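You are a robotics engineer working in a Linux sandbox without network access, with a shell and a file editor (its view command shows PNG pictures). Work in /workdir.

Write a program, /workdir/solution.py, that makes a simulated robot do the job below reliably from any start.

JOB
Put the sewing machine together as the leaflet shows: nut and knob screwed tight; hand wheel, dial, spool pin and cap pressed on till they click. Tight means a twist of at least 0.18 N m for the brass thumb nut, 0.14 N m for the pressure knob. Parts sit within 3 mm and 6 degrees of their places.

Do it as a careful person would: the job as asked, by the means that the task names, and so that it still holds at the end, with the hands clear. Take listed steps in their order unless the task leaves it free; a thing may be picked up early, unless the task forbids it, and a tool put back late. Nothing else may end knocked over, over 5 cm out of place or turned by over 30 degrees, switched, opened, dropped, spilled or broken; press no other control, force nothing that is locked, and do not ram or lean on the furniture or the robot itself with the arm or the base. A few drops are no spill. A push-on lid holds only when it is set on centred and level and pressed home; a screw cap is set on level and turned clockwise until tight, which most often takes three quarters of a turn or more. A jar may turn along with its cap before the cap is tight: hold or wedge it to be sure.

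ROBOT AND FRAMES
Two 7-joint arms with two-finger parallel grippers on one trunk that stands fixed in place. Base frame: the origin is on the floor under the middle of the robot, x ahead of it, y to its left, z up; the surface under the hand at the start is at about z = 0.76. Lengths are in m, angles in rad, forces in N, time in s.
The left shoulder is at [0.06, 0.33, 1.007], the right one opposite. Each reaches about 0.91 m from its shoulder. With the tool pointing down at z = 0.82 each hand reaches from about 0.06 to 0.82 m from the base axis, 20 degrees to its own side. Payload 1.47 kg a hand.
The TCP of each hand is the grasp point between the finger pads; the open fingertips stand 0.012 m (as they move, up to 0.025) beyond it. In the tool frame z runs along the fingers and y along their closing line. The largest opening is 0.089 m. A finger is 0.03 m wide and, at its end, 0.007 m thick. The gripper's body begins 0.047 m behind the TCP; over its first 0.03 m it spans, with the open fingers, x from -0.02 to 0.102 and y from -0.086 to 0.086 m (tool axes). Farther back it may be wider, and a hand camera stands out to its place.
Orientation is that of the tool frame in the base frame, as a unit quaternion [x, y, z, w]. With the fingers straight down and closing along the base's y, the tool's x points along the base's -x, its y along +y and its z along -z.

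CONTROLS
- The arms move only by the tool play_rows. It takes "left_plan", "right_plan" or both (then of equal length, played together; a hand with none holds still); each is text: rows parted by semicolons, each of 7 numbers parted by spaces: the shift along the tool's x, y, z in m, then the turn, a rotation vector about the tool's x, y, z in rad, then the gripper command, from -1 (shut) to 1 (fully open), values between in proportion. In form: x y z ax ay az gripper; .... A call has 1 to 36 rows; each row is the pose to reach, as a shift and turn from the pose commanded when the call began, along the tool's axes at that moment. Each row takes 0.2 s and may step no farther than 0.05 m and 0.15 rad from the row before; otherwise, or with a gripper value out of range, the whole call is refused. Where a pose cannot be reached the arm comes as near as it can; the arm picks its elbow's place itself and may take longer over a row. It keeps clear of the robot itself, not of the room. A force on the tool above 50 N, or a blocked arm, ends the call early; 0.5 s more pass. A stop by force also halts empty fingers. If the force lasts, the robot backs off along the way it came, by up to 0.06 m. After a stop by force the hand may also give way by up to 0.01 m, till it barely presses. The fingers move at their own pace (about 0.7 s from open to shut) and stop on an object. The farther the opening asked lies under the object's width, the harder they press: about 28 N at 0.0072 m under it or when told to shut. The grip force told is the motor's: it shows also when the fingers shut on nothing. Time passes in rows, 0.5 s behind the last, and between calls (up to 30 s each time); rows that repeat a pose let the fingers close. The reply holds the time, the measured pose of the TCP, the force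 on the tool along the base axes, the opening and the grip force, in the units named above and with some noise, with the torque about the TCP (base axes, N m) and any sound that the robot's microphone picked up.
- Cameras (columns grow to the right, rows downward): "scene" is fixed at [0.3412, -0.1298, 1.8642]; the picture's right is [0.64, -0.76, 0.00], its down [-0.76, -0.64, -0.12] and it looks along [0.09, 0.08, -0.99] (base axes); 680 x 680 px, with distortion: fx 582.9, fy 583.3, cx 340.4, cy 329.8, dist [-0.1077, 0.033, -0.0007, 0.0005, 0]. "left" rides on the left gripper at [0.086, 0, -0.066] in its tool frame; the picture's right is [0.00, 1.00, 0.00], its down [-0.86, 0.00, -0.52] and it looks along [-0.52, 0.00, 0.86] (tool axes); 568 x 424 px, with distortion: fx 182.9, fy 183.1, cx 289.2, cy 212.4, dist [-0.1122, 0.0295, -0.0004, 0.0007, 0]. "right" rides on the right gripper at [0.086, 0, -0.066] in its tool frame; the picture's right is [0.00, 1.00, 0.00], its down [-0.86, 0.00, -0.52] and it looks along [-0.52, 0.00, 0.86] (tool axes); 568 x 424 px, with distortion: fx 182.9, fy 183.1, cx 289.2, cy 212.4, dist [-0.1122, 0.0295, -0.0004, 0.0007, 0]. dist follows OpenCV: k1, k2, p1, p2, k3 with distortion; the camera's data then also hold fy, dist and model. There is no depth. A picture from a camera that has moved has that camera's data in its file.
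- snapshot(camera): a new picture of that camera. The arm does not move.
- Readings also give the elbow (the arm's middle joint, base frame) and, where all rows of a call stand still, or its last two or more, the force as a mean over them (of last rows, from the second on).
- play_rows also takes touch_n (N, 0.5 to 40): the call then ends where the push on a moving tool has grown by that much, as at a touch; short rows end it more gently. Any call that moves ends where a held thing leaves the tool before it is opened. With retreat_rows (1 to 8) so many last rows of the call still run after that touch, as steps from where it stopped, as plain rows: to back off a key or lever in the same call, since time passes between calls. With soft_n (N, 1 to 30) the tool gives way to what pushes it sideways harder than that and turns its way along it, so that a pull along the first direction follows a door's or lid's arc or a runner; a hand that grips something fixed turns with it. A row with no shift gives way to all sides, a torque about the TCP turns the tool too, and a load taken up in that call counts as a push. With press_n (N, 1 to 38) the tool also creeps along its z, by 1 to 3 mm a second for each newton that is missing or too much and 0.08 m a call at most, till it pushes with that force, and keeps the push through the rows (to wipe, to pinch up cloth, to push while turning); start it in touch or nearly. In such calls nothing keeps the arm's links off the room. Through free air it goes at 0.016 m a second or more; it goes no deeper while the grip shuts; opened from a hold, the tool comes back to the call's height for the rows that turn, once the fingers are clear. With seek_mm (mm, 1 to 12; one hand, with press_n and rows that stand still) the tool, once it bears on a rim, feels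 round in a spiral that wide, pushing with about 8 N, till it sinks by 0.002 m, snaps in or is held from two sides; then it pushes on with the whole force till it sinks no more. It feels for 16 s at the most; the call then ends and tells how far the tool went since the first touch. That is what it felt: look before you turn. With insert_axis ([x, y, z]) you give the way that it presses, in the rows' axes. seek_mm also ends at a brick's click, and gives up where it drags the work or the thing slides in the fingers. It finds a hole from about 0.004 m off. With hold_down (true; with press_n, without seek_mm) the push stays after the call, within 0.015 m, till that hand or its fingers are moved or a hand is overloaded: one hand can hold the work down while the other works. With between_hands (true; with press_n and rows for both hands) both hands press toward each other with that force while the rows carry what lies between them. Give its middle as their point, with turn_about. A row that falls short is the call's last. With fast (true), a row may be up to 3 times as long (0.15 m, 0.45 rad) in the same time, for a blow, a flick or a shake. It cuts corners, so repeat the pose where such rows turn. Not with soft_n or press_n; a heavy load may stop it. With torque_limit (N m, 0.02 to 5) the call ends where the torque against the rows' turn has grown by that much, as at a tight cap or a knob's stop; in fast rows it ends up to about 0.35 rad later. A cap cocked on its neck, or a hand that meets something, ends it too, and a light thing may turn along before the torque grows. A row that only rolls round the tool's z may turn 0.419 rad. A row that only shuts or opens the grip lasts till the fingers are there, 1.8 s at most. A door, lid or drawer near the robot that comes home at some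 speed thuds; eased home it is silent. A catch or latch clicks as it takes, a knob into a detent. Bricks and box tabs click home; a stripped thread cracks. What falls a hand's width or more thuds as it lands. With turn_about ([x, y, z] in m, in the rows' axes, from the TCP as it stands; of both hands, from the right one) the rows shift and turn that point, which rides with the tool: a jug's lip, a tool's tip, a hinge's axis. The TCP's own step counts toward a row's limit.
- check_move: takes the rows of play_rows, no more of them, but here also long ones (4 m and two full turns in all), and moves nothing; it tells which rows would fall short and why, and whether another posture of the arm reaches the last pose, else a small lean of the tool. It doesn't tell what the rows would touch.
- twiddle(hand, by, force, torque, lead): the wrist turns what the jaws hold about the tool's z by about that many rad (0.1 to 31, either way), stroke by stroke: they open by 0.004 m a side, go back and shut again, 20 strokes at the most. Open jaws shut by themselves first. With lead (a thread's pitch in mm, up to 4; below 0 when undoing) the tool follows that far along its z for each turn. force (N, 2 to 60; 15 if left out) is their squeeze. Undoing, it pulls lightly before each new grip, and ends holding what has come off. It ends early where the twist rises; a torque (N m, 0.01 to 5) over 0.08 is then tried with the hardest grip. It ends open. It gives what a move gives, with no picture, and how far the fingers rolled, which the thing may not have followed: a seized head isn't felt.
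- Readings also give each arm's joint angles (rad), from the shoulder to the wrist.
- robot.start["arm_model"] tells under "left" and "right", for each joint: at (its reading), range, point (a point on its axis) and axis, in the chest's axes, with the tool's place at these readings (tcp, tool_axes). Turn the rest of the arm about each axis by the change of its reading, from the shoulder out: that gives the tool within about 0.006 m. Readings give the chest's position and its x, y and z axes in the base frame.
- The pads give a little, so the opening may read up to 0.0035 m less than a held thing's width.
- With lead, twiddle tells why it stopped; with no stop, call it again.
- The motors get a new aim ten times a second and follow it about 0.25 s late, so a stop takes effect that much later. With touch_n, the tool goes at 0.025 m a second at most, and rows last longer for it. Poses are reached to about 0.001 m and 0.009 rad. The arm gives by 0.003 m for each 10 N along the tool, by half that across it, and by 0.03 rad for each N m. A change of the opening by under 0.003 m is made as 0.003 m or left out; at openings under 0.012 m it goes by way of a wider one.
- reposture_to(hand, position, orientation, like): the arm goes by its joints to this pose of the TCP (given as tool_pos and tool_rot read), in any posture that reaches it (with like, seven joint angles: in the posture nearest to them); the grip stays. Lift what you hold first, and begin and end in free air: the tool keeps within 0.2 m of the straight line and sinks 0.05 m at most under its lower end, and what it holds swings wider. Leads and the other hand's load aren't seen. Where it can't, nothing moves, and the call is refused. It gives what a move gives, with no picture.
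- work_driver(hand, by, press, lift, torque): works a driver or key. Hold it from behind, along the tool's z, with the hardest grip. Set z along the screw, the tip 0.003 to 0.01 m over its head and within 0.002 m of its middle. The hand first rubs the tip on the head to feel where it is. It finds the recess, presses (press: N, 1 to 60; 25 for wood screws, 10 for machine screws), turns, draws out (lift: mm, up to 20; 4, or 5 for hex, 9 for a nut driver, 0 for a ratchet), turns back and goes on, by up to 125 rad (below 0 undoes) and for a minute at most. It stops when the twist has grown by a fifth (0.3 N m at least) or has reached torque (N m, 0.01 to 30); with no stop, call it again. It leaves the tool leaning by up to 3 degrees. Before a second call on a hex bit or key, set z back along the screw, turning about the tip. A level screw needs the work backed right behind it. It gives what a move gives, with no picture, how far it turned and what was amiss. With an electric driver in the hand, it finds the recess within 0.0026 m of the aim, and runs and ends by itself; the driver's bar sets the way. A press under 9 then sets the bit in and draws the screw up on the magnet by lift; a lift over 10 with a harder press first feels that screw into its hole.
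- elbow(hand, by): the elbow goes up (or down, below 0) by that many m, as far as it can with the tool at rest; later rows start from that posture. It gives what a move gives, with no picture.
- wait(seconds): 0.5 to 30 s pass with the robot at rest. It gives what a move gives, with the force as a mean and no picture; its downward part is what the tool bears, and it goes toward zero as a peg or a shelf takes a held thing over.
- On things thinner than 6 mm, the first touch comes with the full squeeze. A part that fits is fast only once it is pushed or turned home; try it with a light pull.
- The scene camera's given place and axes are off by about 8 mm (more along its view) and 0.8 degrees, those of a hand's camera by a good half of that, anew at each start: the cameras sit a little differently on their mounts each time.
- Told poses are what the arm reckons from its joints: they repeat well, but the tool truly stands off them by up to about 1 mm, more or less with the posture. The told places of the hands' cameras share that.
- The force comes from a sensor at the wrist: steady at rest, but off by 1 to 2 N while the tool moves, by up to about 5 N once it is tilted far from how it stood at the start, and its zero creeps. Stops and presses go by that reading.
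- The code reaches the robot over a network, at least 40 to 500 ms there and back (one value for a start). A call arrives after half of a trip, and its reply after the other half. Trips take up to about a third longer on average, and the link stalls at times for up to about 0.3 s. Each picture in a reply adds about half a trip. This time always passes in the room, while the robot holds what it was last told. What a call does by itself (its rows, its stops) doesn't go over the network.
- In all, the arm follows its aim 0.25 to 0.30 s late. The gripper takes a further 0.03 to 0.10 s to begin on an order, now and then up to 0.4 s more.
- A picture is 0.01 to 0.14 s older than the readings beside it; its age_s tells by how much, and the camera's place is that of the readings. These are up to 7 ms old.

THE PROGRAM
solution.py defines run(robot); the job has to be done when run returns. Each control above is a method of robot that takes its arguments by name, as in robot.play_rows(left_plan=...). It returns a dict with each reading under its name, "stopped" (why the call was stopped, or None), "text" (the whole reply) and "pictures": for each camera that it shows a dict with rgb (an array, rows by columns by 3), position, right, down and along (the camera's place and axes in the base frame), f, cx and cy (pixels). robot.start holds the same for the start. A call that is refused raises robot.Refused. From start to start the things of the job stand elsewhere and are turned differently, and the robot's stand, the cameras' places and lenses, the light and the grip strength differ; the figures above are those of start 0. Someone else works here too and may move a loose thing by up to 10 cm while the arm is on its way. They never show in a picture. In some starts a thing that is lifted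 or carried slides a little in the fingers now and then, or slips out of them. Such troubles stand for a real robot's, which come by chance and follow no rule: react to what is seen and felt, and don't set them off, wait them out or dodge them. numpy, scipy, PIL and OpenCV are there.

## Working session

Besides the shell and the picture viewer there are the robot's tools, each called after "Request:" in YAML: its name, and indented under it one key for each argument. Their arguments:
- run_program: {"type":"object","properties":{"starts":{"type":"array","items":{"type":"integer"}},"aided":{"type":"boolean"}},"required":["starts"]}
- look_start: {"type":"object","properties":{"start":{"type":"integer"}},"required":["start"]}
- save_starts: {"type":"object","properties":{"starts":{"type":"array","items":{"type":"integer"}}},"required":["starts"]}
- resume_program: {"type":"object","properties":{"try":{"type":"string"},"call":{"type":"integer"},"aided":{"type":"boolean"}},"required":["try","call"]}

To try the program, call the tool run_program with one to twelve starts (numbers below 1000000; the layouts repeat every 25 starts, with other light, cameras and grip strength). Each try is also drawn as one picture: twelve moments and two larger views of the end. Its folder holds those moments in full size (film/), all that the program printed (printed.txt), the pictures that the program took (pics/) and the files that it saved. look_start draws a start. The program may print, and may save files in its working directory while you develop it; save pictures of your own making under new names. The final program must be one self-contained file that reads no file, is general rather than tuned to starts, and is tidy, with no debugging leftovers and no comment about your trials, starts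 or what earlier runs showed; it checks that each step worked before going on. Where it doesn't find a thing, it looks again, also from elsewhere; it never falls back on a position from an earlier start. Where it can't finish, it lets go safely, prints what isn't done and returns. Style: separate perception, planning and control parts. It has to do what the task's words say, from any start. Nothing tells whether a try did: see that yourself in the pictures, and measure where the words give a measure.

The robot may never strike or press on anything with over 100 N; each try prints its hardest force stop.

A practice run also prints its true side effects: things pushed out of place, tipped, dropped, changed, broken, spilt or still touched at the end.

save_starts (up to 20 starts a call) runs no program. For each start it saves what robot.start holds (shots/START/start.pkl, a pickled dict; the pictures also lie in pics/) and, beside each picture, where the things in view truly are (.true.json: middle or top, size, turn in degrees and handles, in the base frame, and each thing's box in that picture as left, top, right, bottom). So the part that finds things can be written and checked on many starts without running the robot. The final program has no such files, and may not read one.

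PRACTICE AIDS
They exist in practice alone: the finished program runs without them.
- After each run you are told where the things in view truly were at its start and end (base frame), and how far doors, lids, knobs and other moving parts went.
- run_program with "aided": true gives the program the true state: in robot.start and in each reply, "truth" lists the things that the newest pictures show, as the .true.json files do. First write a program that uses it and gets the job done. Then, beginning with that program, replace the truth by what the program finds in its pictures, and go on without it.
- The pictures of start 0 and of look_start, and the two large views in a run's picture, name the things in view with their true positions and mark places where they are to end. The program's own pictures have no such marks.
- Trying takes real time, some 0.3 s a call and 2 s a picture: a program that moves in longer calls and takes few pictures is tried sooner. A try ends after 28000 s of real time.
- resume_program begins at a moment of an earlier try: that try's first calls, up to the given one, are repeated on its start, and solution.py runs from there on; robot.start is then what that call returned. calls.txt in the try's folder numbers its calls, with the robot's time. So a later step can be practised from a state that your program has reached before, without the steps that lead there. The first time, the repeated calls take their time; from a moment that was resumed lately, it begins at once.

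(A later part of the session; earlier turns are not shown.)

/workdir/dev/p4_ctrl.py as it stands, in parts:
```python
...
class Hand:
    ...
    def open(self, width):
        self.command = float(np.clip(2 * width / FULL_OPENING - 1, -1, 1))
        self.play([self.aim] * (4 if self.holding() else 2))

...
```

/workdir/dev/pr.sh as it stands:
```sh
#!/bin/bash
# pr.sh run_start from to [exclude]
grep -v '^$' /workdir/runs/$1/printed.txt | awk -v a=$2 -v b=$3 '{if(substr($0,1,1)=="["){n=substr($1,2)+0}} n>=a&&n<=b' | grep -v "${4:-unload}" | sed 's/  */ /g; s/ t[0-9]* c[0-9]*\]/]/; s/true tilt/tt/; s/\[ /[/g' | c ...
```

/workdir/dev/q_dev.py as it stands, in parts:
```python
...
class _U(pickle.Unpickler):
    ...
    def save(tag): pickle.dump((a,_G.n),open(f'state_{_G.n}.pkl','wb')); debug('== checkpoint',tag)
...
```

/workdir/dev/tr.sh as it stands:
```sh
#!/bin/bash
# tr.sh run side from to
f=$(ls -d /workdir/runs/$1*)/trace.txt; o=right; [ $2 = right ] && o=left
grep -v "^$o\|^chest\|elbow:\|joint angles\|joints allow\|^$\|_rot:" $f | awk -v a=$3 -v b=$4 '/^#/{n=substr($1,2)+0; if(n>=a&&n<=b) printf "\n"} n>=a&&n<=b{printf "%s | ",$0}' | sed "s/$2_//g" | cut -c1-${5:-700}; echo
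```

```bash
cd /workdir; for s in 148 149 127; do echo "--- $s"; grep -a -A22 "FORCED DROP machine arm" runs/023_start$s/printed.txt | cut -c1-150; done; echo --- 142; grep -a -A9 "FORCED DROP machine arm" runs/023_start142/printed.txt | cut -c1-150
```

```text
--- 148
[148 t412 c170] FORCED DROP machine arm [ 0.57 -0.01  1.11]
[149 t418 c170] TROUBLE machine arm it slipped out of the fingers
[150 t420 c170] == checkpoint recovered
[155 t430 c171] refresh bed 0.86 1412.17 [-0.   0.2 -0.   0.  -0.  -0.1] False
[157 t434 c349] examine machine arm 3 0.27 0.42 0.25 913.06 at [568.3  26.3 796.3] tilt 89.7 ERR [-126.7 -217.7  -28.7] true tilt 172
[157 t434 c431] search None [0.19 0.11]
[161 t470 c432] refresh bed 0.86 1386.71 [ 0.5 -0.3 -0.   0.  -0.   0. ] False
[164 t479 c611] examine machine arm 3 0.07 0.12 0.19 2524.79 at [535.1  29.5 861.2] tilt 2.4 ERR [-159.9 -214.5   36.2] true tilt 172
[170 t520 c759] examine machine arm 3 0.06 0.2 0.03 2956.02 at [689.6  -0.4 834.8] tilt 1.7 ERR [  -5.4 -244.4    9.8] true tilt 172
[173 t558 c759] elbow 0.01 [ 0.14 -0.65 -0.27  2.1  -0.16  1.68  1.48] [ 0.3  0.  -0.2  0.  -0.  -0.1] None 558.3
[181 t571 c1075] search right [0.15 0.11 0.09]
[190 t619 c1197] search left [0.69 0.13 0.09]
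[198 t665 c1198] examine machine arm 3 0.68 0.68 0.93 1348.28 at [693.7 244.7 824.3] tilt 171.0 ERR [-1.3  0.7 -0.7] true tilt 172
[198 t665 c1198] misplacement machine arm [126.37 245.53 -50.51] 173.32
[198 t665 c1198] misplacement machine arm [126.37 245.53 -50.51] 173.32
[198 t665 c1201] plan left False False 4.58 [ 0.   62.   62.53] [-127.28 -127.28   -0.  ]
[202 t680 c1201] hover 0.52 268.7 [0.6 0.8 0.  0.  0.  0.3] at [694.5 245.1 824.3] tilt 171.0 ERR [-0.5  1.1 -0.7] true tilt 172
[206 t687 c1201] shut 44.1 44.4 [ 0.81 -0.32  0.26] [-0.2 -0.   0.2 -0.   0.2 -0. ] 28.3
[207 t687 c1201] gripped 0.08 0.0 [0. 0. 0. 0. 0. 0.] at [694.5 245.2 824.3] tilt 171.0 ERR [-0.5  2.2 -0.7] true tilt 172
[209 t689 c1202] load 44.1 0.08 0.0 [ 0. -0. -0.  0.  0.  0.] at [694.8 245.4 831.7] tilt 171.2 ERR [-1.2  1.4 -0.3] true tilt 172
[209 t689 c1202]    now at [694.8 245.4 831.7] tilt 171.2 ERR [-1.2  1.4 -0.3] true tilt 172
[211 t698 c1205] load 44.1 0.08 0.0 [ 0.  0.  0. -0. -0. -0.] at [494.7 259.4 860.3] tilt 171.0 ERR [-0.3  1.4  0.3] true tilt 172
[211 t698 c1205]    now at [494.7 259.4 860.3] tilt 171.0 ERR [-0.3  1.4  0.3] true tilt 172
--- 149
[106 t305 c151] FORCED DROP machine arm [ 0.57 -0.01  1.11]
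[107 t312 c151] TROUBLE machine arm it slipped out of the fingers
[108 t313 c151] == checkpoint recovered
[113 t323 c151] refresh bed 0.87 1368.59 [ 0.2  0.5  0.   0.  -0.   0. ] False
[115 t327 c338] examine machine arm 3 0.32 0.48 0.26 969.01 at [569.3  26.3 795. ] tilt 89.7 ERR [  90.3 -370.7    2. ] true tilt 90
[115 t327 c440] search None [0.07]
[119 t363 c440] refresh bed 0.83 1285.44 [ 0.8 -0.1 -0.   0.   0.  -0.2] False
[121 t369 c617] examine machine arm 3 0.31 0.47 0.26 788.54 at [567.6  25.5 796.5] tilt 90.1 ERR [  88.6 -371.5    3.5] true tilt 90
[127 t410 c769] examine machine arm 3 0.06 0.21 0.02 2956.79 at [689.1  -3.3 839.4] tilt 0.5 ERR [ 210.1 -400.3   46.4] true tilt 90
[137 t460 c880] search right [0.68 0.14 0.13 0.12 0.11]
[142 t501 c881] examine machine arm 2 0.72 0.75 0.92 1463.25 at [477.9 397.2 791.9] tilt 90.8 ERR [-1.1  0.2 -1.1] true tilt 90
[142 t501 c881] misplacement machine arm [-89.78 398.15 -82.97] 152.09
[142 t501 c881] misplacement machine arm [-89.78 398.15 -82.97] 152.09
[142 t501 c883] plan left False False 2.15 [10.99  0.   50.  ] [ 0. 90.  0.]
[145 t509 c883] hover 0.69 1175.17 [ 0.5 -0.6 -0.1  0.  -0.2 -0. ] at [478.3 396.6 791.8] tilt 90.6 ERR [-0.7 -0.4 -1.2] true tilt 90
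[149 t516 c883] shut 48.1 48.0 [-0.66  0.3   0.32] [ 0.3 -0.2 -0.1 -0.1  0.1 -0.1] 27.6
[150 t516 c883] gripped 0.75 928.68 [ 0.  -0.2  0.   0.1 -0.4  0.1] at [478.4 396.5 791.7] tilt 90.3 ERR [-0.6 -0.5 -1.3] true tilt 90
[152 t518 c884] load 48.1 0.77 966.54 [ 0.1 -0.  -0.7  0.5 -0.7  0.1] at [477.3 396.6 795.8] tilt 91.2 ERR [-0.7 -0.4 -1.2] true tilt 91
[152 t518 c884]    now at [477.3 396.6 795.8] tilt 91.2 ERR [-0.7 -0.4 -1.2] true tilt 91
[153 t526 c885] TROUBLE machine arm the left hand did not get where it was sent
Traceback (most recent call last):
  File "solution.py", line 2740, in _r
    _recover(self); _G.save('recovered')
--- 127
[111 t293 c116] FORCED DROP machine arm [ 0.66 -0.12  1.05]
[112 t299 c116] TROUBLE machine arm it slipped out of the fingers
[113 t300 c116] == checkpoint recovered
[120 t316 c303] examine machine arm 3 0.18 0.15 0.61 2781.69 at [696.3 -85.  872.6] tilt 4.0 ERR [-34.7   9.   17.6] true tilt 90
[120 t316 c398] search None [0.25 0.17]
[125 t356 c399] refresh bed 0.83 1189.98 [ 0.2  0.6  0.   0.  -0.   0.1] False
[127 t360 c569] examine machine arm 3 0.08 0.14 0.2 2788.28 at [612.  -96.4 875.6] tilt 0.6 ERR [-119.    -2.4   20.6] true tilt 90
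[136 t412 c713] examine machine arm 3 0.18 0.15 0.7 2252.08 at [749.9 -88.6 838.6] tilt 5.3 ERR [ 18.9   5.4 -16.4] true tilt 90
[145 t461 c1018] search right [0.18 0.11]
[146 t496 c1018] TROUBLE machine arm the right hand did not get where it was sent
[146 t496 c1018] == checkpoint recovered
[146 t496 c1018] search None []
[151 t506 c1018] refresh bed 0.87 1382.2 [ 0.1  0.2  0.  -0.  -0.   0. ] False
[154 t513 c1178] examine machine arm 3 0.1 0.16 0.23 2564.45 at [611.  -97.  870.6] tilt 0.7 ERR [-120.    -3.    15.6] true tilt 90
[160 t555 c1318] examine machine arm 3 0.19 0.15 0.68 3043.31 at [741.8 -96.9 839.9] tilt 4.0 ERR [ 10.8  -2.9 -14.1] true tilt 90
[168 t599 c1620] search right [0.16 0.14 0.1 ]
[177 t647 c1951] search left [0.16 0.14 0.12 0.05]
[187 t702 c2256] search right [0.21 0.12 0.05]
[201 t772 c2572] search left [0.21 0.15 0.06 0.05]
[201 t772 c2572] TROUBLE machine arm it was not found
[201 t772 c2572] == checkpoint recovered
[201 t772 c2572] search None []
[209 t824 c2573] refresh bed 0.87 1379.33 [-0.1  0.2  0.   0.  -0.   0. ] False
--- 142
[116 t326 c170] FORCED DROP machine arm [0.52 0.04 1.05]
[119 t332 c170] enter [  0.2   0.  146.4  -0.1   0.1  -0.2] [-0.7 -0.6  0.9]
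[120 t333 c170] enter [  0.4  -0.2 146.6   0.    0.2  -0.2] [-0.8  0.2  0.6]
[124 t337 c170] peck [1.6 0.  0. ] [  1.5   0.6 150.4  -0.5  -0.   -0.1] [-2.7 -0.1 -4.2]
[128 t342 c170] peck [0.8  1.39 0.  ] [  0.3   1.7 147.5  -0.5  -0.1   0.2] [-1.7 -0.3 -0.9]
[132 t347 c170] peck [-0.8   1.39  0.  ] [ -1.    2.  147.7  -0.1  -0.    0.1] [-0.9  0.1 -0.6]
[136 t352 c170] peck [-1.6  0.   0. ] [ -1.3   0.3 148.    0.8  -0.1   0.1] [-0.5  1.7 -2.2]
[140 t356 c170] peck [-0.8  -1.39  0.  ] [ -0.4  -1.8 147.6   0.8  -0.    0.1] [-0.5  2.8 -1.7]
[144 t360 c171] peck [ 0.8  -1.39  0.  ] [  0.1  -1.7 148.1  -0.1   0.1  -0.2] [-1.5  5.  -1.6]
[148 t365 c171] peck [2.51 1.45 0.  ] [  2.5  -0.7 147.5  -0.7   0.6  -0.4] [-1.3 -0.2 -2.4]
```

```bash
cd /workdir; python - <<'EOF'
from PIL import Image
import glob
ims=[]
for s in (148,149,127,142,125):
    im=Image.open(f'runs/023_start{s}/film.png'); ims.append(im.crop((170,690,490,910)).resize((480,330)))
W=Image.new('RGB',(1440,660))
for i,im in enumerate(ims): W.paste(im,(480*(i%3),330*(i//3)))
W.save('/tmp/a.png')
EOF
ls runs/023_start148/film | head -20
```

```text
00_0s.png
01_42s.png
02_86s.png
03_120s.png
04_201s.png
05_311s.png
06_434s.png
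07_687s.png
08_991s.png
09_1194s.png
10_1396s.png
11_1586s.png
```

View /tmp/a.png

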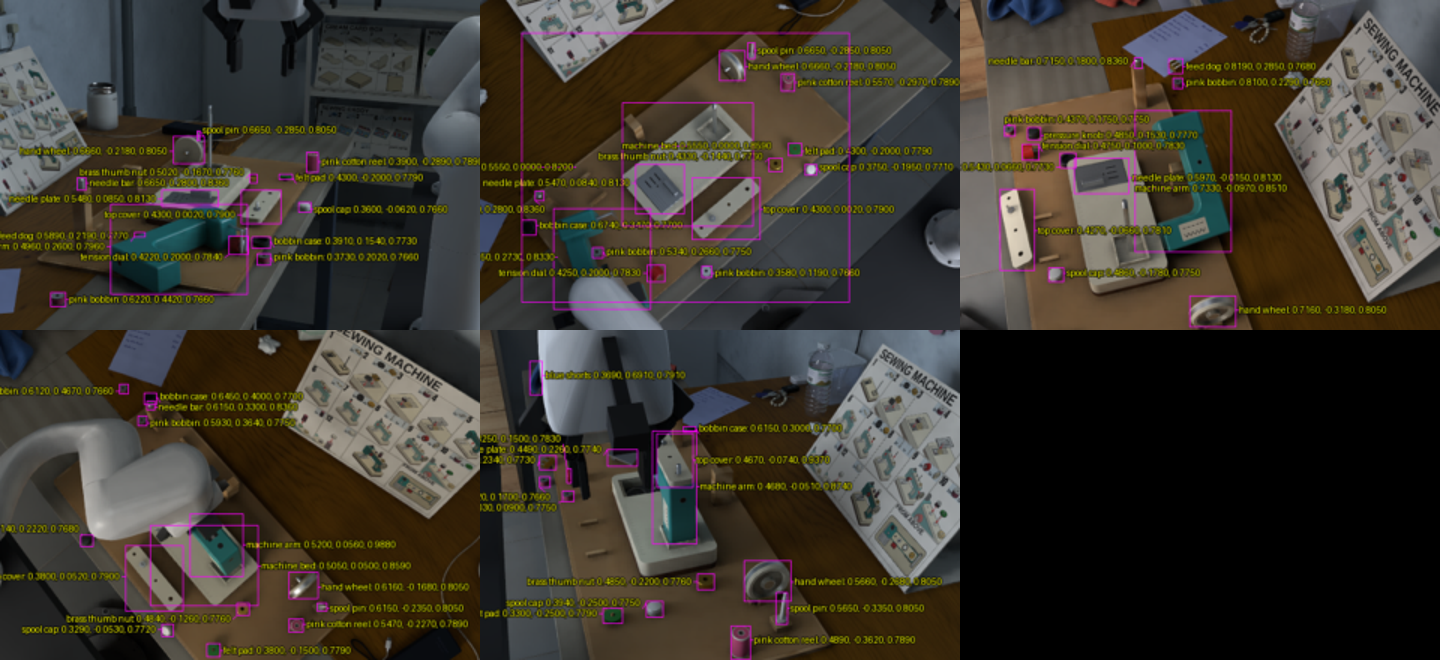

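```bash
cd /workdir; dev/pr.sh 023_start142 148 228 "now at|peck" 160 | head -24; echo; dev/tr.sh 023_start142 left 227 228 330 | head; echo --- 149; dev/tr.sh 023_start149 left 153 153 330 | head; echo --- 127;  dev/tr.sh 023_start127 right 146 146 330 | head -8; echo --- 125; dev/pr.sh 023_start125 73 215 "now at|refresh|checkpoint|elbow" 150 | head -34; grep -n "edges=False\|edges=True" dev/p*.py
```

```text
[148] peck [2.51 1.45 0. ] [2.5 -0.7 147.5 -0.7 0.6 -0.4] [-1.3 -0.2 -2.4]
[152] peck [0. 2.9 0. ] [-0.7 0.4 147.2 -0.9 -0.4 -0.1] [-0.4 0.3 -1.2]
[156] peck [-2.51 1.45 0. ] [-2.3 2.7 147.5 -0.7 -0.2 0.1] [0.6 -0.2 0.1]
[160] peck [-2.51 -1.45 0. ] [-3.2 -0.9 148.3 1.2 -0.3 0.4] [0.6 1.8 -2.1]
[164] peck [-0. -2.9 0. ] [0.1 -1.7 148.6 -0.1 0.9 -0.2] [0. 2. -1.3]
[168] peck [2.51 -1.45 0. ] [2.2 -2. 148.5 0. 0.7 -0.7] [-2.9 2.4 -0.8]
[171] load 43.9 0.17 694.1 [-0.1 -0.1 -0.4 -0.1 -0.2 0.1] at [516.6 48.4 1026.2] tilt 0.5 ERR [-2.4 -7.6 34.2] tt 7
[171] now at [516.7 48.2 1026.1] tilt 0.3 ERR [-2.3 -7.8 34.1] tt 7
[171] machine bed 0.16 0.0 [0. 0. 0. 0. 0. 0.]
[174] enter [0.7 -0. 147.1 -0.7 -0.2 -0.2] [-2.1 -1.4 -1.1]
[175] enter [1.1 -0.3 147.5 -0.5 -0. -0.2] [-2.5 -1.2 -1.2]
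[179] peck [1.6 0. 0. ] [2.5 0.8 149. -0.5 0.4 -0.1] [-1.9 -1. -3.5]
[183] peck [0.8 1.39 0. ] [1.3 1.3 148.4 -0.1 -0.3 -0.1] [-0.7 -0.4 -2.4]
[187] peck [-0.8 1.39 0. ] [-0.6 2. 148.2 -0.4 -0.4 -0.1] [-0.3 0.3 -1.1]
[191] peck [-1.6 0. 0. ] [-1.5 -0.7 148.6 1. -0.3 0.6] [0.5 0.9 -4.1]
[195] peck [-0.8 -1.39 0. ] [-1.1 -0.7 148.5 0.4 0.3 0.3] [1.1 2.1 -2.9]
[199] peck [0.8 -1.39 0. ] [0.4 -1.9 149. -0.2 0.3 -0.9] [-0.9 3.7 -2.1]
[203] peck [2.51 1.45 0. ] [2. 0.2 148.8 -1.3 0.4 -0.3] [-2.4 -1.3 -3.7]
[207] peck [0. 2.9 0. ] [-0.1 1.4 148.2 -0.1 -0.3 0.3] [-0.6 -0.8 -1.5]
[211] peck [-2.51 1.45 0. ] [-2.7 1.8 148.5 -0.5 -0.8 0.6] [1.7 -1.8 -3.3]
[215] peck [-2.51 -1.45 0. ] [-3. -0.4 149.2 0.5 0. 0.2] [0.9 2.4 -1. ]
[219] peck [-0. -2.9 0. ] [0.1 -2. 149.7 0.8 1. -0.4] [0.1 2. -1.5]
[223] peck [2.51 -1.45 0. ] [2.3 -1.2 148.9 0.3 0.9 -0.6] [-1.8 2.3 -1.5]
[226] load 43.9 0.18 691.01 [-0.4 -0.1 -1.3 -0.4 -0.5 0.3] at [515.7 48. 1024.8] tilt 0.6 ERR [-3.3 -7. 35.8] tt 7


#227 play_rows {'plan': '2 rows .. 0.00107 0.00052 0.00567 0.00341 -0.00190 0.00130 -1.00000'} | t: 458.6 | tool_pos: [0.5164, 0.0443, 1.0536] | force: [-4.2, 2.6, 3.1] | torque: [0.04, 0.53, -0.34] | grip_width: 0.0439 | grasp_force: 28.0 | 
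#228 play_rows {'plan': '2 rows .. 0.00022 0.00017 0.00508 0.00343 0.00662 -0.00287 -1.00000', 'touch_n': 10} | t: 459.7 | tool_pos: [0.5181, 0.0446, 1.0529] | force: [-4.5, 3.6, 8.2] | torque: [-0.08, 0.57, -0.4] | grip_width: 0.0439 | grasp_force: 28.3 | 

--- 149

#153 play_rows {'plan': '28 rows .. 0.02348 0.21560 -0.01955 0.02839 0.15893 -1.82948 -1.00000'} | t: 526.3 | tool_pos: [0.4098, 0.2878, 0.8407] | force: [-0.6, 0.4, -4.6] | torque: [-0.03, 0.32, 0.02] | grip_width: 0.0481 | grasp_force: 28.1 | 

--- 127

#146 play_rows {'plan': '18 rows .. -0.40394 0.12849 -0.23983 -0.00341 0.00151 1.86446 -0.82022'} | t: 495.6 | tool_pos: [0.35, -0.4102, 1.1341] | force: [-0.8, 0.4, 0.2] | torque: [-0.08, -0.1, -0.01] | grip_width: 0.0081 | grasp_force: 0.1 | 

--- 125
[73] TROUBLE needle plate it slipped out of the fingers
[75] == checkpoint recovered
[82] examine needle plate 3 0.4 0.37 0.94 1023.36 at [474.7 55. 801.4] tilt 180.0 ERR [-46.3 -54. 0.4] tt 37
[82] search None [0.39 0.36 0.2 ]
[86] refresh bed 0.93 1406.85 [0. 0.1 -0. -0. 0. -0.1] False
[88] examine needle plate 3 0.48 0.51 0.69 1155.51 at [446. 33.3 801.2] tilt 180.0 ERR [-75. -75.7 0.2] tt 37
[95] examine needle plate 3 0.23 0.2 0.71 1046.37 at [523.2 113.6 792.1] tilt 166.3 ERR [2.2 4.6 -8.9] tt 37
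[103] search left [0.46 0.42 0.37 0.36 0.33 0.29 0.28 0.14]
[112] search right [0.5 0.35 0.34 0.33 0.28 0.28 0.25 0.23 0.09]
[118] examine needle plate 3 0.45 0.42 0.97 508.97 at [414.7 -140.5 797.6] tilt 164.0 ERR [-106.3 -249.5 -3.4] tt 37
[122] elbow 0.03 [0.67 -0.73 0.29 2.98 0.61 0.7 2.05] [0.4 -0. -0.3 0.1 -0. -0. ] None 454.1
[130] search left [0.49 0.36 0.33 0.33 0.25 0.13]
[138] examine needle plate 3 0.33 0.3 0.96 1110.13 at [272. -36.5 772.5] tilt 167.7 ERR [-249. -145.5 -28.5] tt 37
[147] search right [0.45 0.36 0.33 0.33 0.3 0.23]
[147] TROUBLE needle plate it was not found
[147] == checkpoint recovered
[147] search None []
[151] refresh bed 0.86 1986.13 [0.2 0.3 0.1 0. -0. 0. ] False
[154] examine needle plate 3 0.33 0.3 0.67 899.19 at [441.7 35.2 802.4] tilt 169.7 ERR [-79.3 -73.8 1.4] tt 37
[163] examine needle plate 3 0.25 0.22 0.74 1144.95 at [524.9 112.1 799.3] tilt 169.9 ERR [3.9 3.1 -1.7] tt 37
[172] search right [0.39 0.39 0.36 0.25 0.23 0.18 0.18]
[181] search left [0.66 0.31 0.28 0.25 0.18 0.18]
[185] examine needle plate 2 0.75 0.82 0.91 730.34 at [520.9 101.3 791.6] tilt 143.1 ERR [-0.1 -7.7 -9.4] tt 37
[185] misplacement needle plate [73.7 66.69 -22.24] 178.57
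[185] misplacement needle plate [73.7 66.69 -22.24] 178.57
[185] plan left False False 25.61 [-21.91 0. -19.21] [-166.3 0. 68.88]
[189] hover 0.59 254.51 [-0.4 -0.7 0. -0. -0.1 0.9] at [520.6 100.6 791.7] tilt 143.1 ERR [-0.4 -8.4 -9.3] tt 37
[193] shut 58.9 58.2 [-0.84 0.59 -0.33] [-0.2 -0.1 0.1 0. 0. -0.2] 27.3
[194] gripped 0.54 221.07 [0.2 0. 0. -0.5 -1. -0.7] at [520.8 100.4 791.8] tilt 142.6 ERR [0.8 -8.6 -9.2] tt 37
[196] load 58.9 0.56 221.0 [0. -0. 0. 0.1 0.1 -0. ] at [521.3 101.1 826. ] tilt 142.6 ERR [0.3 -8.9 -10. ] tt 37
[196] now at [521.3 101.1 826. ] tilt 142.6 ERR [0.3 -8.9 -10. ] tt 37
[199] elbow 0.04 [-0.57 0.68 0.39 1.91 0.64 1.6 -2.56] [0.2 -0.2 -0. 0. -0.1 -0. ] None 823.4
[200] load 58.9 0.52 218.18 [-0.2 -0. 0.3 0.1 -0.6 -0.4] at [425.1 198.3 837.9] tilt 60.6 ERR [-4.9 -10.7 7.9] tt 119
[200] now at [425.1 198.3 837.9] tilt 60.6 ERR [-4.9 -10.7 7.9] tt 119
dev/p2_fit.py:256:def sweep(shape, pose, shifts, views, others=Solids(), edges=True):
```

```bash
cd /workdir; echo --- 125; dev/pr.sh 023_start125 372 470 "now at|refresh|checkpoint|elbow|misplace" 150 | head -36; echo --- 146;  dev/pr.sh 023_start146 75 112 "now at|refresh|checkpoint|elbow|misplace" 150 | head -12; echo --- 148;  dev/pr.sh 023_start148 212 330 "now at|refresh|checkpoint|elbow|misplace|load|hover|gripped|shut" 150 | head -16
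```

```text
--- 125
[372] TROUBLE top cover it slipped out of the fingers
[373] == checkpoint recovered
[379] examine top cover 3 0.28 0.25 0.95 884.2 at [413. -79. 802.9] tilt 156.3 ERR [56. 46. 14.9] tt 19
[379] search None [0.8]
[383] examine top cover 2 0.83 0.89 0.99 1227.74 at [356.6 -125.2 789.1] tilt 19.0 ERR [-0.4 -0.2 1.1] tt 19
[383] misplacement top cover [-110.06 -50.2 -148.47] 19.18
[383] misplacement top cover [-110.06 -50.2 -148.47] 19.18
[383] plan right False False 28.21 [-0. -14.36 26. ] [52.44 52.44 -78.48]
[386] hover 0.78 453.52 [0.2 0.1 0. 0.1 -0. 0.2] at [356.7 -125.1 789.2] tilt 19.0 ERR [-0.3 -0.1 1.2] tt 19
[388] TROUBLE top cover the fingers met something on the way
[389] == checkpoint recovered
[393] examine top cover 2 0.84 0.9 0.99 1225.29 at [356.4 -125.1 788.8] tilt 18.9 ERR [-0.6 -0.1 0.8] tt 19
[393] misplacement top cover [-110.24 -50.05 -148.73] 19.06
[393] misplacement top cover [-110.24 -50.05 -148.73] 19.06
[393] plan right True False 18.03 [-0. -7.91 28.18] [29.36 29.36 -86.48]
[396] hover 0.53 527.27 [-0.6 0.5 0. 0. -0. 0. ] at [355.8 -124.6 788.8] tilt 0.0 ERR [-1.2 0.4 0.8] tt 19
[398] TROUBLE top cover the fingers met something on the way
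[399] == checkpoint recovered
[406] elbow 0.02 [0.09 -0.5 0.37 2.82 0.24 0.81 0.23] [0.1 -0.1 0.1 -0.1 0. 0.1] None 1287.3
[407] examine top cover 3 0.83 0.89 0.99 1899.95 at [356.8 -125.4 788.1] tilt 18.3 ERR [-0.2 -0.4 0.1] tt 18
[407] misplacement top cover [-109.92 -50.32 -149.46] 18.48
[407] misplacement top cover [-109.92 -50.32 -149.46] 18.48
[407] plan right True False 23.13 [-0. -10.66 24.47] [52.44 52.44 -78.48]
[410] hover 0.5 459.75 [-1. 1.6 -0. 0. -0. -0. ] at [355.8 -123.8 788.1] tilt 0.0 ERR [-1.2 1.2 0.1] tt 18
[412] TROUBLE top cover the fingers met something on the way
[413] == checkpoint recovered
[417] examine top cover 2 0.83 0.89 0.99 1226.82 at [356.5 -125. 788.7] tilt 18.8 ERR [-0.5 -0. 0.7] tt 18
[417] misplacement top cover [-110.19 -49.96 -148.84] 18.94
[417] misplacement top cover [-110.19 -49.96 -148.84] 18.94
[417] plan right True False 23.68 [-0. -7.91 28.18] [29.36 -29.36 86.48]
[421] hover 0.26 307.8 [-0.5 -0. -0. -0. 0. 1.7] at [354.1 -125. 788.7] tilt 0.0 ERR [-2.9 -0. 0.7] tt 18
[421] TROUBLE top cover it has moved
[422] == checkpoint recovered
[426] examine top cover 2 0.83 0.88 0.99 1206.31 at [357.1 -125.3 788.1] tilt 18.4 ERR [0.1 -0.3 0.1] tt 18
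[426] misplacement top cover [-109.62 -50.31 -149.41] 18.52
[426] misplacement top cover [-109.62 -50.31 -149.41] 18.52
--- 146
[75] TROUBLE needle plate it slipped out of the fingers
[76] == checkpoint recovered
[80] refresh bed 0.71 2194.0 [0.2 -0.2 0. 0. 0. -0. ] False
[83] examine needle plate 3 0.61 0.68 0.77 569.31 at [452.4 182.4 796.3] tilt 170.9 ERR [-24.6 -21.6 -20.7] tt 0
[83] misplacement needle plate [5.41 -2.48 -17.18] 179.87
[83] misplacement needle plate [5.41 -2.48 -17.18] 179.87
[83] TROUBLE needle plate there is no way to hold it
[83] == checkpoint recovered
[87] refresh bed 0.73 1491.73 [-0.2 0.2 -0. -0. 0. 0. ] False
[90] examine needle plate 3 0.51 0.48 0.84 876.4 at [452.7 183.8 799. ] tilt 177.0 ERR [-24.3 -20.2 -18. ] tt 0
[90] search None [0.49 0.41]
[94] refresh bed 0.72 1798.36 [0.1 -0.3 -0. 0. -0. 0. ] False
--- 148
[222] examine machine arm 3 0.07 0.11 0.21 1440.94 at [498.2 263.8 840.4] tilt 171.0 ERR [-19.8 -81.2 44.4] tt 90
[222] search None [0.17]
[226] refresh bed 0.83 1186.0 [-0.4 0.1 -0. -0. -0. 0. ] False
[229] examine machine arm 3 0.1 0.19 0.15 2786.76 at [560.6 -4.1 879.3] tilt 4.9 ERR [42.6 -349.1 83.3] tt 90
[235] examine machine arm 3 0.04 0.16 0.04 3051.7 at [686.8 0.1 835.2] tilt 1.2 ERR [168.8 -344.9 39.2] tt 90
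[243] search left [0.46 0.24 0.18 0.17 0.09]
[252] search right [0.46 0.23 0.15 0.12 0.1 0.08]
[261] search left [0.43 0.23 0.15 0.12 0.1 0.09]
[272] search right [0.43 0.15 0.13 0.1 0.09 0.08]
[272] TROUBLE machine arm it was not found
[272] == checkpoint recovered
[272] search None []
[276] refresh bed 0.83 1471.67 [0.3 0.4 -0. -0. 0. 0.1] False
[279] examine machine arm 3 0.32 0.47 0.28 865.36 at [566.6 -3.1 803.2] tilt 103.8 ERR [48.6 -348.1 7.2] tt 90
[285] examine machine arm 3 0.07 0.22 0.03 2828.56 at [686.1 -0.8 834.4] tilt 2.9 ERR [168.1 -345.8 38.4] tt 90
[294] search right [0.59 0.24 0.17 0.13 0.12 0.08]
```

```bash
cd /workdir; grep -a -A14 "^#146 " runs/023_start127/trace.txt | cut -c1-260 | grep -av "left_\|chest" | head -12; grep -a -A16 "^#153 " runs/023_start149/trace.txt | cut -c1-260 | grep -av "right_\|chest"| head -12; sed -n 60,199p dev/p2_fit.py
```

```text
#146 play_rows {'right_plan': '18 rows .. -0.40394 0.12849 -0.23983 -0.00341 0.00151 1.86446 -0.82022'}
t: 495.6
right_tool_pos: [0.35, -0.4102, 1.1341]
right_tool_rot: [0.74, -0.672, 0.002, 0.0]
right_force: [-0.8, 0.4, 0.2]
right_torque: [-0.08, -0.1, -0.01]
right_grip_width: 0.0081
#153 play_rows {'left_plan': '28 rows .. 0.02348 0.21560 -0.01955 0.02839 0.15893 -1.82948 -1.00000'}
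t: 526.3
left_tool_pos: [0.4098, 0.2878, 0.8407]
left_tool_rot: [0.819, 0.572, 0.025, 0.019]
left_force: [-0.6, 0.4, -4.6]
left_torque: [-0.03, 0.32, 0.02]
left_grip_width: 0.0481
left_grasp_force: 28.1
left_joint angles: [0.159, -0.215, -0.038, 2.691, -0.024, 0.602, 1.361]
left_elbow: [0.0489, 0.334, 1.3038]
        return smooth, cv2.Scharr(smooth, -1, 1, 0) / 32, cv2.Scharr(smooth, -1, 0, 1) / 32

    @functools.lru_cache(maxsize=8)
    def layers(self):
        """How well each pixel suits an edge of each direction, then each paint (0 to 255)."""
        smooth, slope_x, slope_y = self.maps()
        xx, xy, yy = (dot(a, b) for a, b in ((slope_x, slope_x), (slope_x, slope_y), (slope_y, slope_y)))
        brightness, layers = smooth.mean(-1), []
        for c, s, _ in (heading(math.pi * i / DIRECTIONS).tolist() for i in range(DIRECTIONS)):
            across = np.maximum(c * c * xx + 2 * c * s * xy + s * s * yy, 0)
            layers.append(edge_strength(np.sqrt(across), np.sqrt(np.abs(xx + yy - across)), brightness))
        white = self.camera.white
        if white is None:
            white = np.percentile(smooth[::4, ::4], 97, axis=(0, 1))
        tone = tones(smooth, white)
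        return np.array([np.uint8(255 * layer + 0.5) for layer in layers + [paint_match(tone, paint) for paint in PAINTS]])

    def window(self, spot, radius, grain):
        """The piece of the picture round a spot, with pixels no finer than the grain there."""
        scale = min(1.0, np.linalg.norm(spot - self.eye) / self.focal[0] / grain)
        box, size = self.project(spot + radius * grid(*[[-1, 1]] * 3)), np.array(self.rgb.shape[1::-1])
        low = np.clip(box.min(0) - 4 / scale, 0, size - 40).astype(int)
        high = np.clip(box.max(0) + 4 / scale, low + 40, size).astype(int)
        piece = copy.copy(self)
        piece.rgb = cv2.resize(self.rgb[low[1]:high[1], low[0]:high[0]], None, fx=scale, fy=scale,
                               interpolation=cv2.INTER_AREA)
        piece.focal, piece.centre = self.focal * scale, (self.centre - low + 0.5) * scale - 0.5
        return piece

    def project(self, points):
        p = carry(inverse(self.pose), points)
        depth = np.maximum(p[..., 2], 0.2 * np.linalg.norm(p, axis=-1))
        x, y = p[..., 0] / depth, p[..., 1] / depth
        k1, k2, p1, p2, k3 = self.lens
        r = x * x + y * y
        radial = 1 + r * (k1 + r * (k2 + r * k3))
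        return self.centre + self.focal * np.stack([x * radial + 2 * p1 * x * y + p2 * (r + 2 * x * x),
                                                    y * radial + 2 * p2 * x * y + p1 * (r + 2 * y * y)], -1)

    def inside(self, pixels, border=4):
        height, width = self.rgb.shape[:2]
        return ((pixels[..., 0] > border) & (pixels[..., 0] < width - 1 - border)
                & (pixels[..., 1] > border) & (pixels[..., 1] < height - 1 - border))

    def sees(self, points, solids):
        return self.inside(self.project(points)) & ~(solids + self.blockers).hide(points, self.eye)


def tones(rgb, white):
    """Hue (two numbers) and brightness of colours, on a log scale relative to the white."""
    red, green, blue = np.moveaxis(np.log(rgb / np.float32(white) + np.float32(0.04)), -1, 0)
    return red - green, blue - green, np.maximum(np.maximum(red, green), blue)


def paint_match(tone, paint):
    red, blue, red_spread, blue_spread, darkest, brightest = PAINTS[paint]
    light = tone[2] - np.clip(tone[2], math.log(darkest + 0.04), math.log(brightest + 0.04))
    miss = ((tone[0] - red) / red_spread) ** 2 + ((tone[1] - blue) / blue_spread) ** 2 + (light / 0.15) ** 2
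    return 1 / (1 + (miss / 4) ** 2)


def sample(image, pixels, method=cv2.INTER_LINEAR):
    grid = pixels.reshape(len(pixels), -1, 2).astype(np.float32)
    values = cv2.remap(image, grid, None, method, borderMode=cv2.BORDER_REPLICATE)
    return values.reshape(pixels.shape[:-1] + image.shape[2:])


def edge_strength(across, along, brightness):
    """How surely a slope across a line, against that along it, is an edge (0 to 1)."""
    power = np.maximum(across ** 2 - 1.5 * along ** 2, 0)
    return power / (power + (1.6 + 0.022 * brightness) ** 2)


class Trace:
    """The edges of a shape that one view shows, and the picture's edges next to each sample."""

    def __init__(self, shape, pose, view, others, reach=None):
        self.view = view
        points, weight = shape.outline(carry(inverse(pose), view.eye))
        index = np.flatnonzero(weight > 0)
        self.index = index[view.sees(carry(pose, points[index]), shape.solids.at(pose) + others)]
        self.points = points[self.index]
        self.pixels = view.project(carry(pose, self.points))
        edges = shape.edges[self.index]
        run = view.project(carry(pose, self.points + edges[:, 3:6] * edges[:, 14:15])) - self.pixels
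        self.weight = weight[self.index] * np.minimum(np.linalg.norm(run, axis=1), 3.0)
        self.tangent = unit(run)
        self.normal = self.tangent[:, ::-1] * [1, -1]
        if reach and len(self.index):
            self._probe(reach)

    def _probe(self, reach):
        offsets = np.arange(-reach - 0.5, reach + 0.6, 0.5)
        line = self.pixels[:, None] + offsets[:, None] * self.normal[:, None]
        spots = line[:, :, None] + np.array([-0.7, 0.7])[:, None] * self.tangent[:, None, None]
        smooth, slope_x, slope_y = self.view.maps()
        gx, gy = (sample(slope, spots, cv2.INTER_CUBIC).mean(2) for slope in (slope_x, slope_y))
        nx, ny = self.normal.T[:, :, None, None]
        across = np.linalg.norm(gx * nx + gy * ny, axis=-1)
        along = np.linalg.norm(gx * ny - gy * nx, axis=-1)
        before, here, after = across[:, :-2], across[:, 1:-1], across[:, 2:]
        peak = (here >= before) & (here > after)
        self.offsets = offsets[1:-1] + peak * 0.25 * (before - after) / (before - 2 * here + after - 1e-6)
        dominance = here / (ndimage.maximum_filter1d(across, 11, axis=1)[:, 1:-1] + 1e-6)
        self.strength = (peak * np.minimum(1, 2.5 * dominance) ** 2
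                         * edge_strength(across, along, sample(smooth, line).mean(-1))[:, 1:-1])

    def misses(self, pixels, spread):
        """For samples now at these pixels: the way to the likeliest edge, and its support."""
        gap = self.offsets - dot(pixels - self.pixels, self.normal)[:, None]
        support = self.strength * np.exp(-0.5 * (gap / spread) ** 2)
        best = support.argmax(1)[:, None]
        return np.take_along_axis(gap, best, 1)[:, 0], np.take_along_axis(support, best, 1)[:, 0]

    def slopes(self, pose, with_mount=False):
        """Where the samples are, and how far each moves along its normal as the pose (and the
        camera's mount) is nudged."""
        points = carry(pose, self.points)
        moved = self.view.project(points[:, None] + np.r_[np.eye(3), [np.zeros(3)]] * 1e-5)
        push = dot(moved[:, :3] - moved[:, 3:], self.normal[:, None]) / 1e-5
        slopes = np.c_[push, np.cross(points - pose[:3, 3], push)]
        if with_mount:
            axes = self.view.pose[:3, :3]
            slopes = np.c_[slopes, -push @ axes, -np.cross(points - self.view.eye, push) @ axes]
        return moved[:, 3], slopes


def traces_of(shape, pose, views, others, reach):
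    traces = (Trace(shape, pose, view, others, reach) for view in views)
    return [trace for trace in traces if len(trace.index) > 3]


EDGE_NOISE = 0.9


def slack(shift, turn_, axes=np.eye(3)):
    """The stiffness of a pose that may stray by so many millimetres along the axes, and so many
    degrees about them."""
    scaled = np.kron(np.eye(2), axes) / np.r_[np.broadcast_to(shift, 3) * MM, np.broadcast_to(turn_, 3) * DEG]
    return scaled @ scaled.T
```

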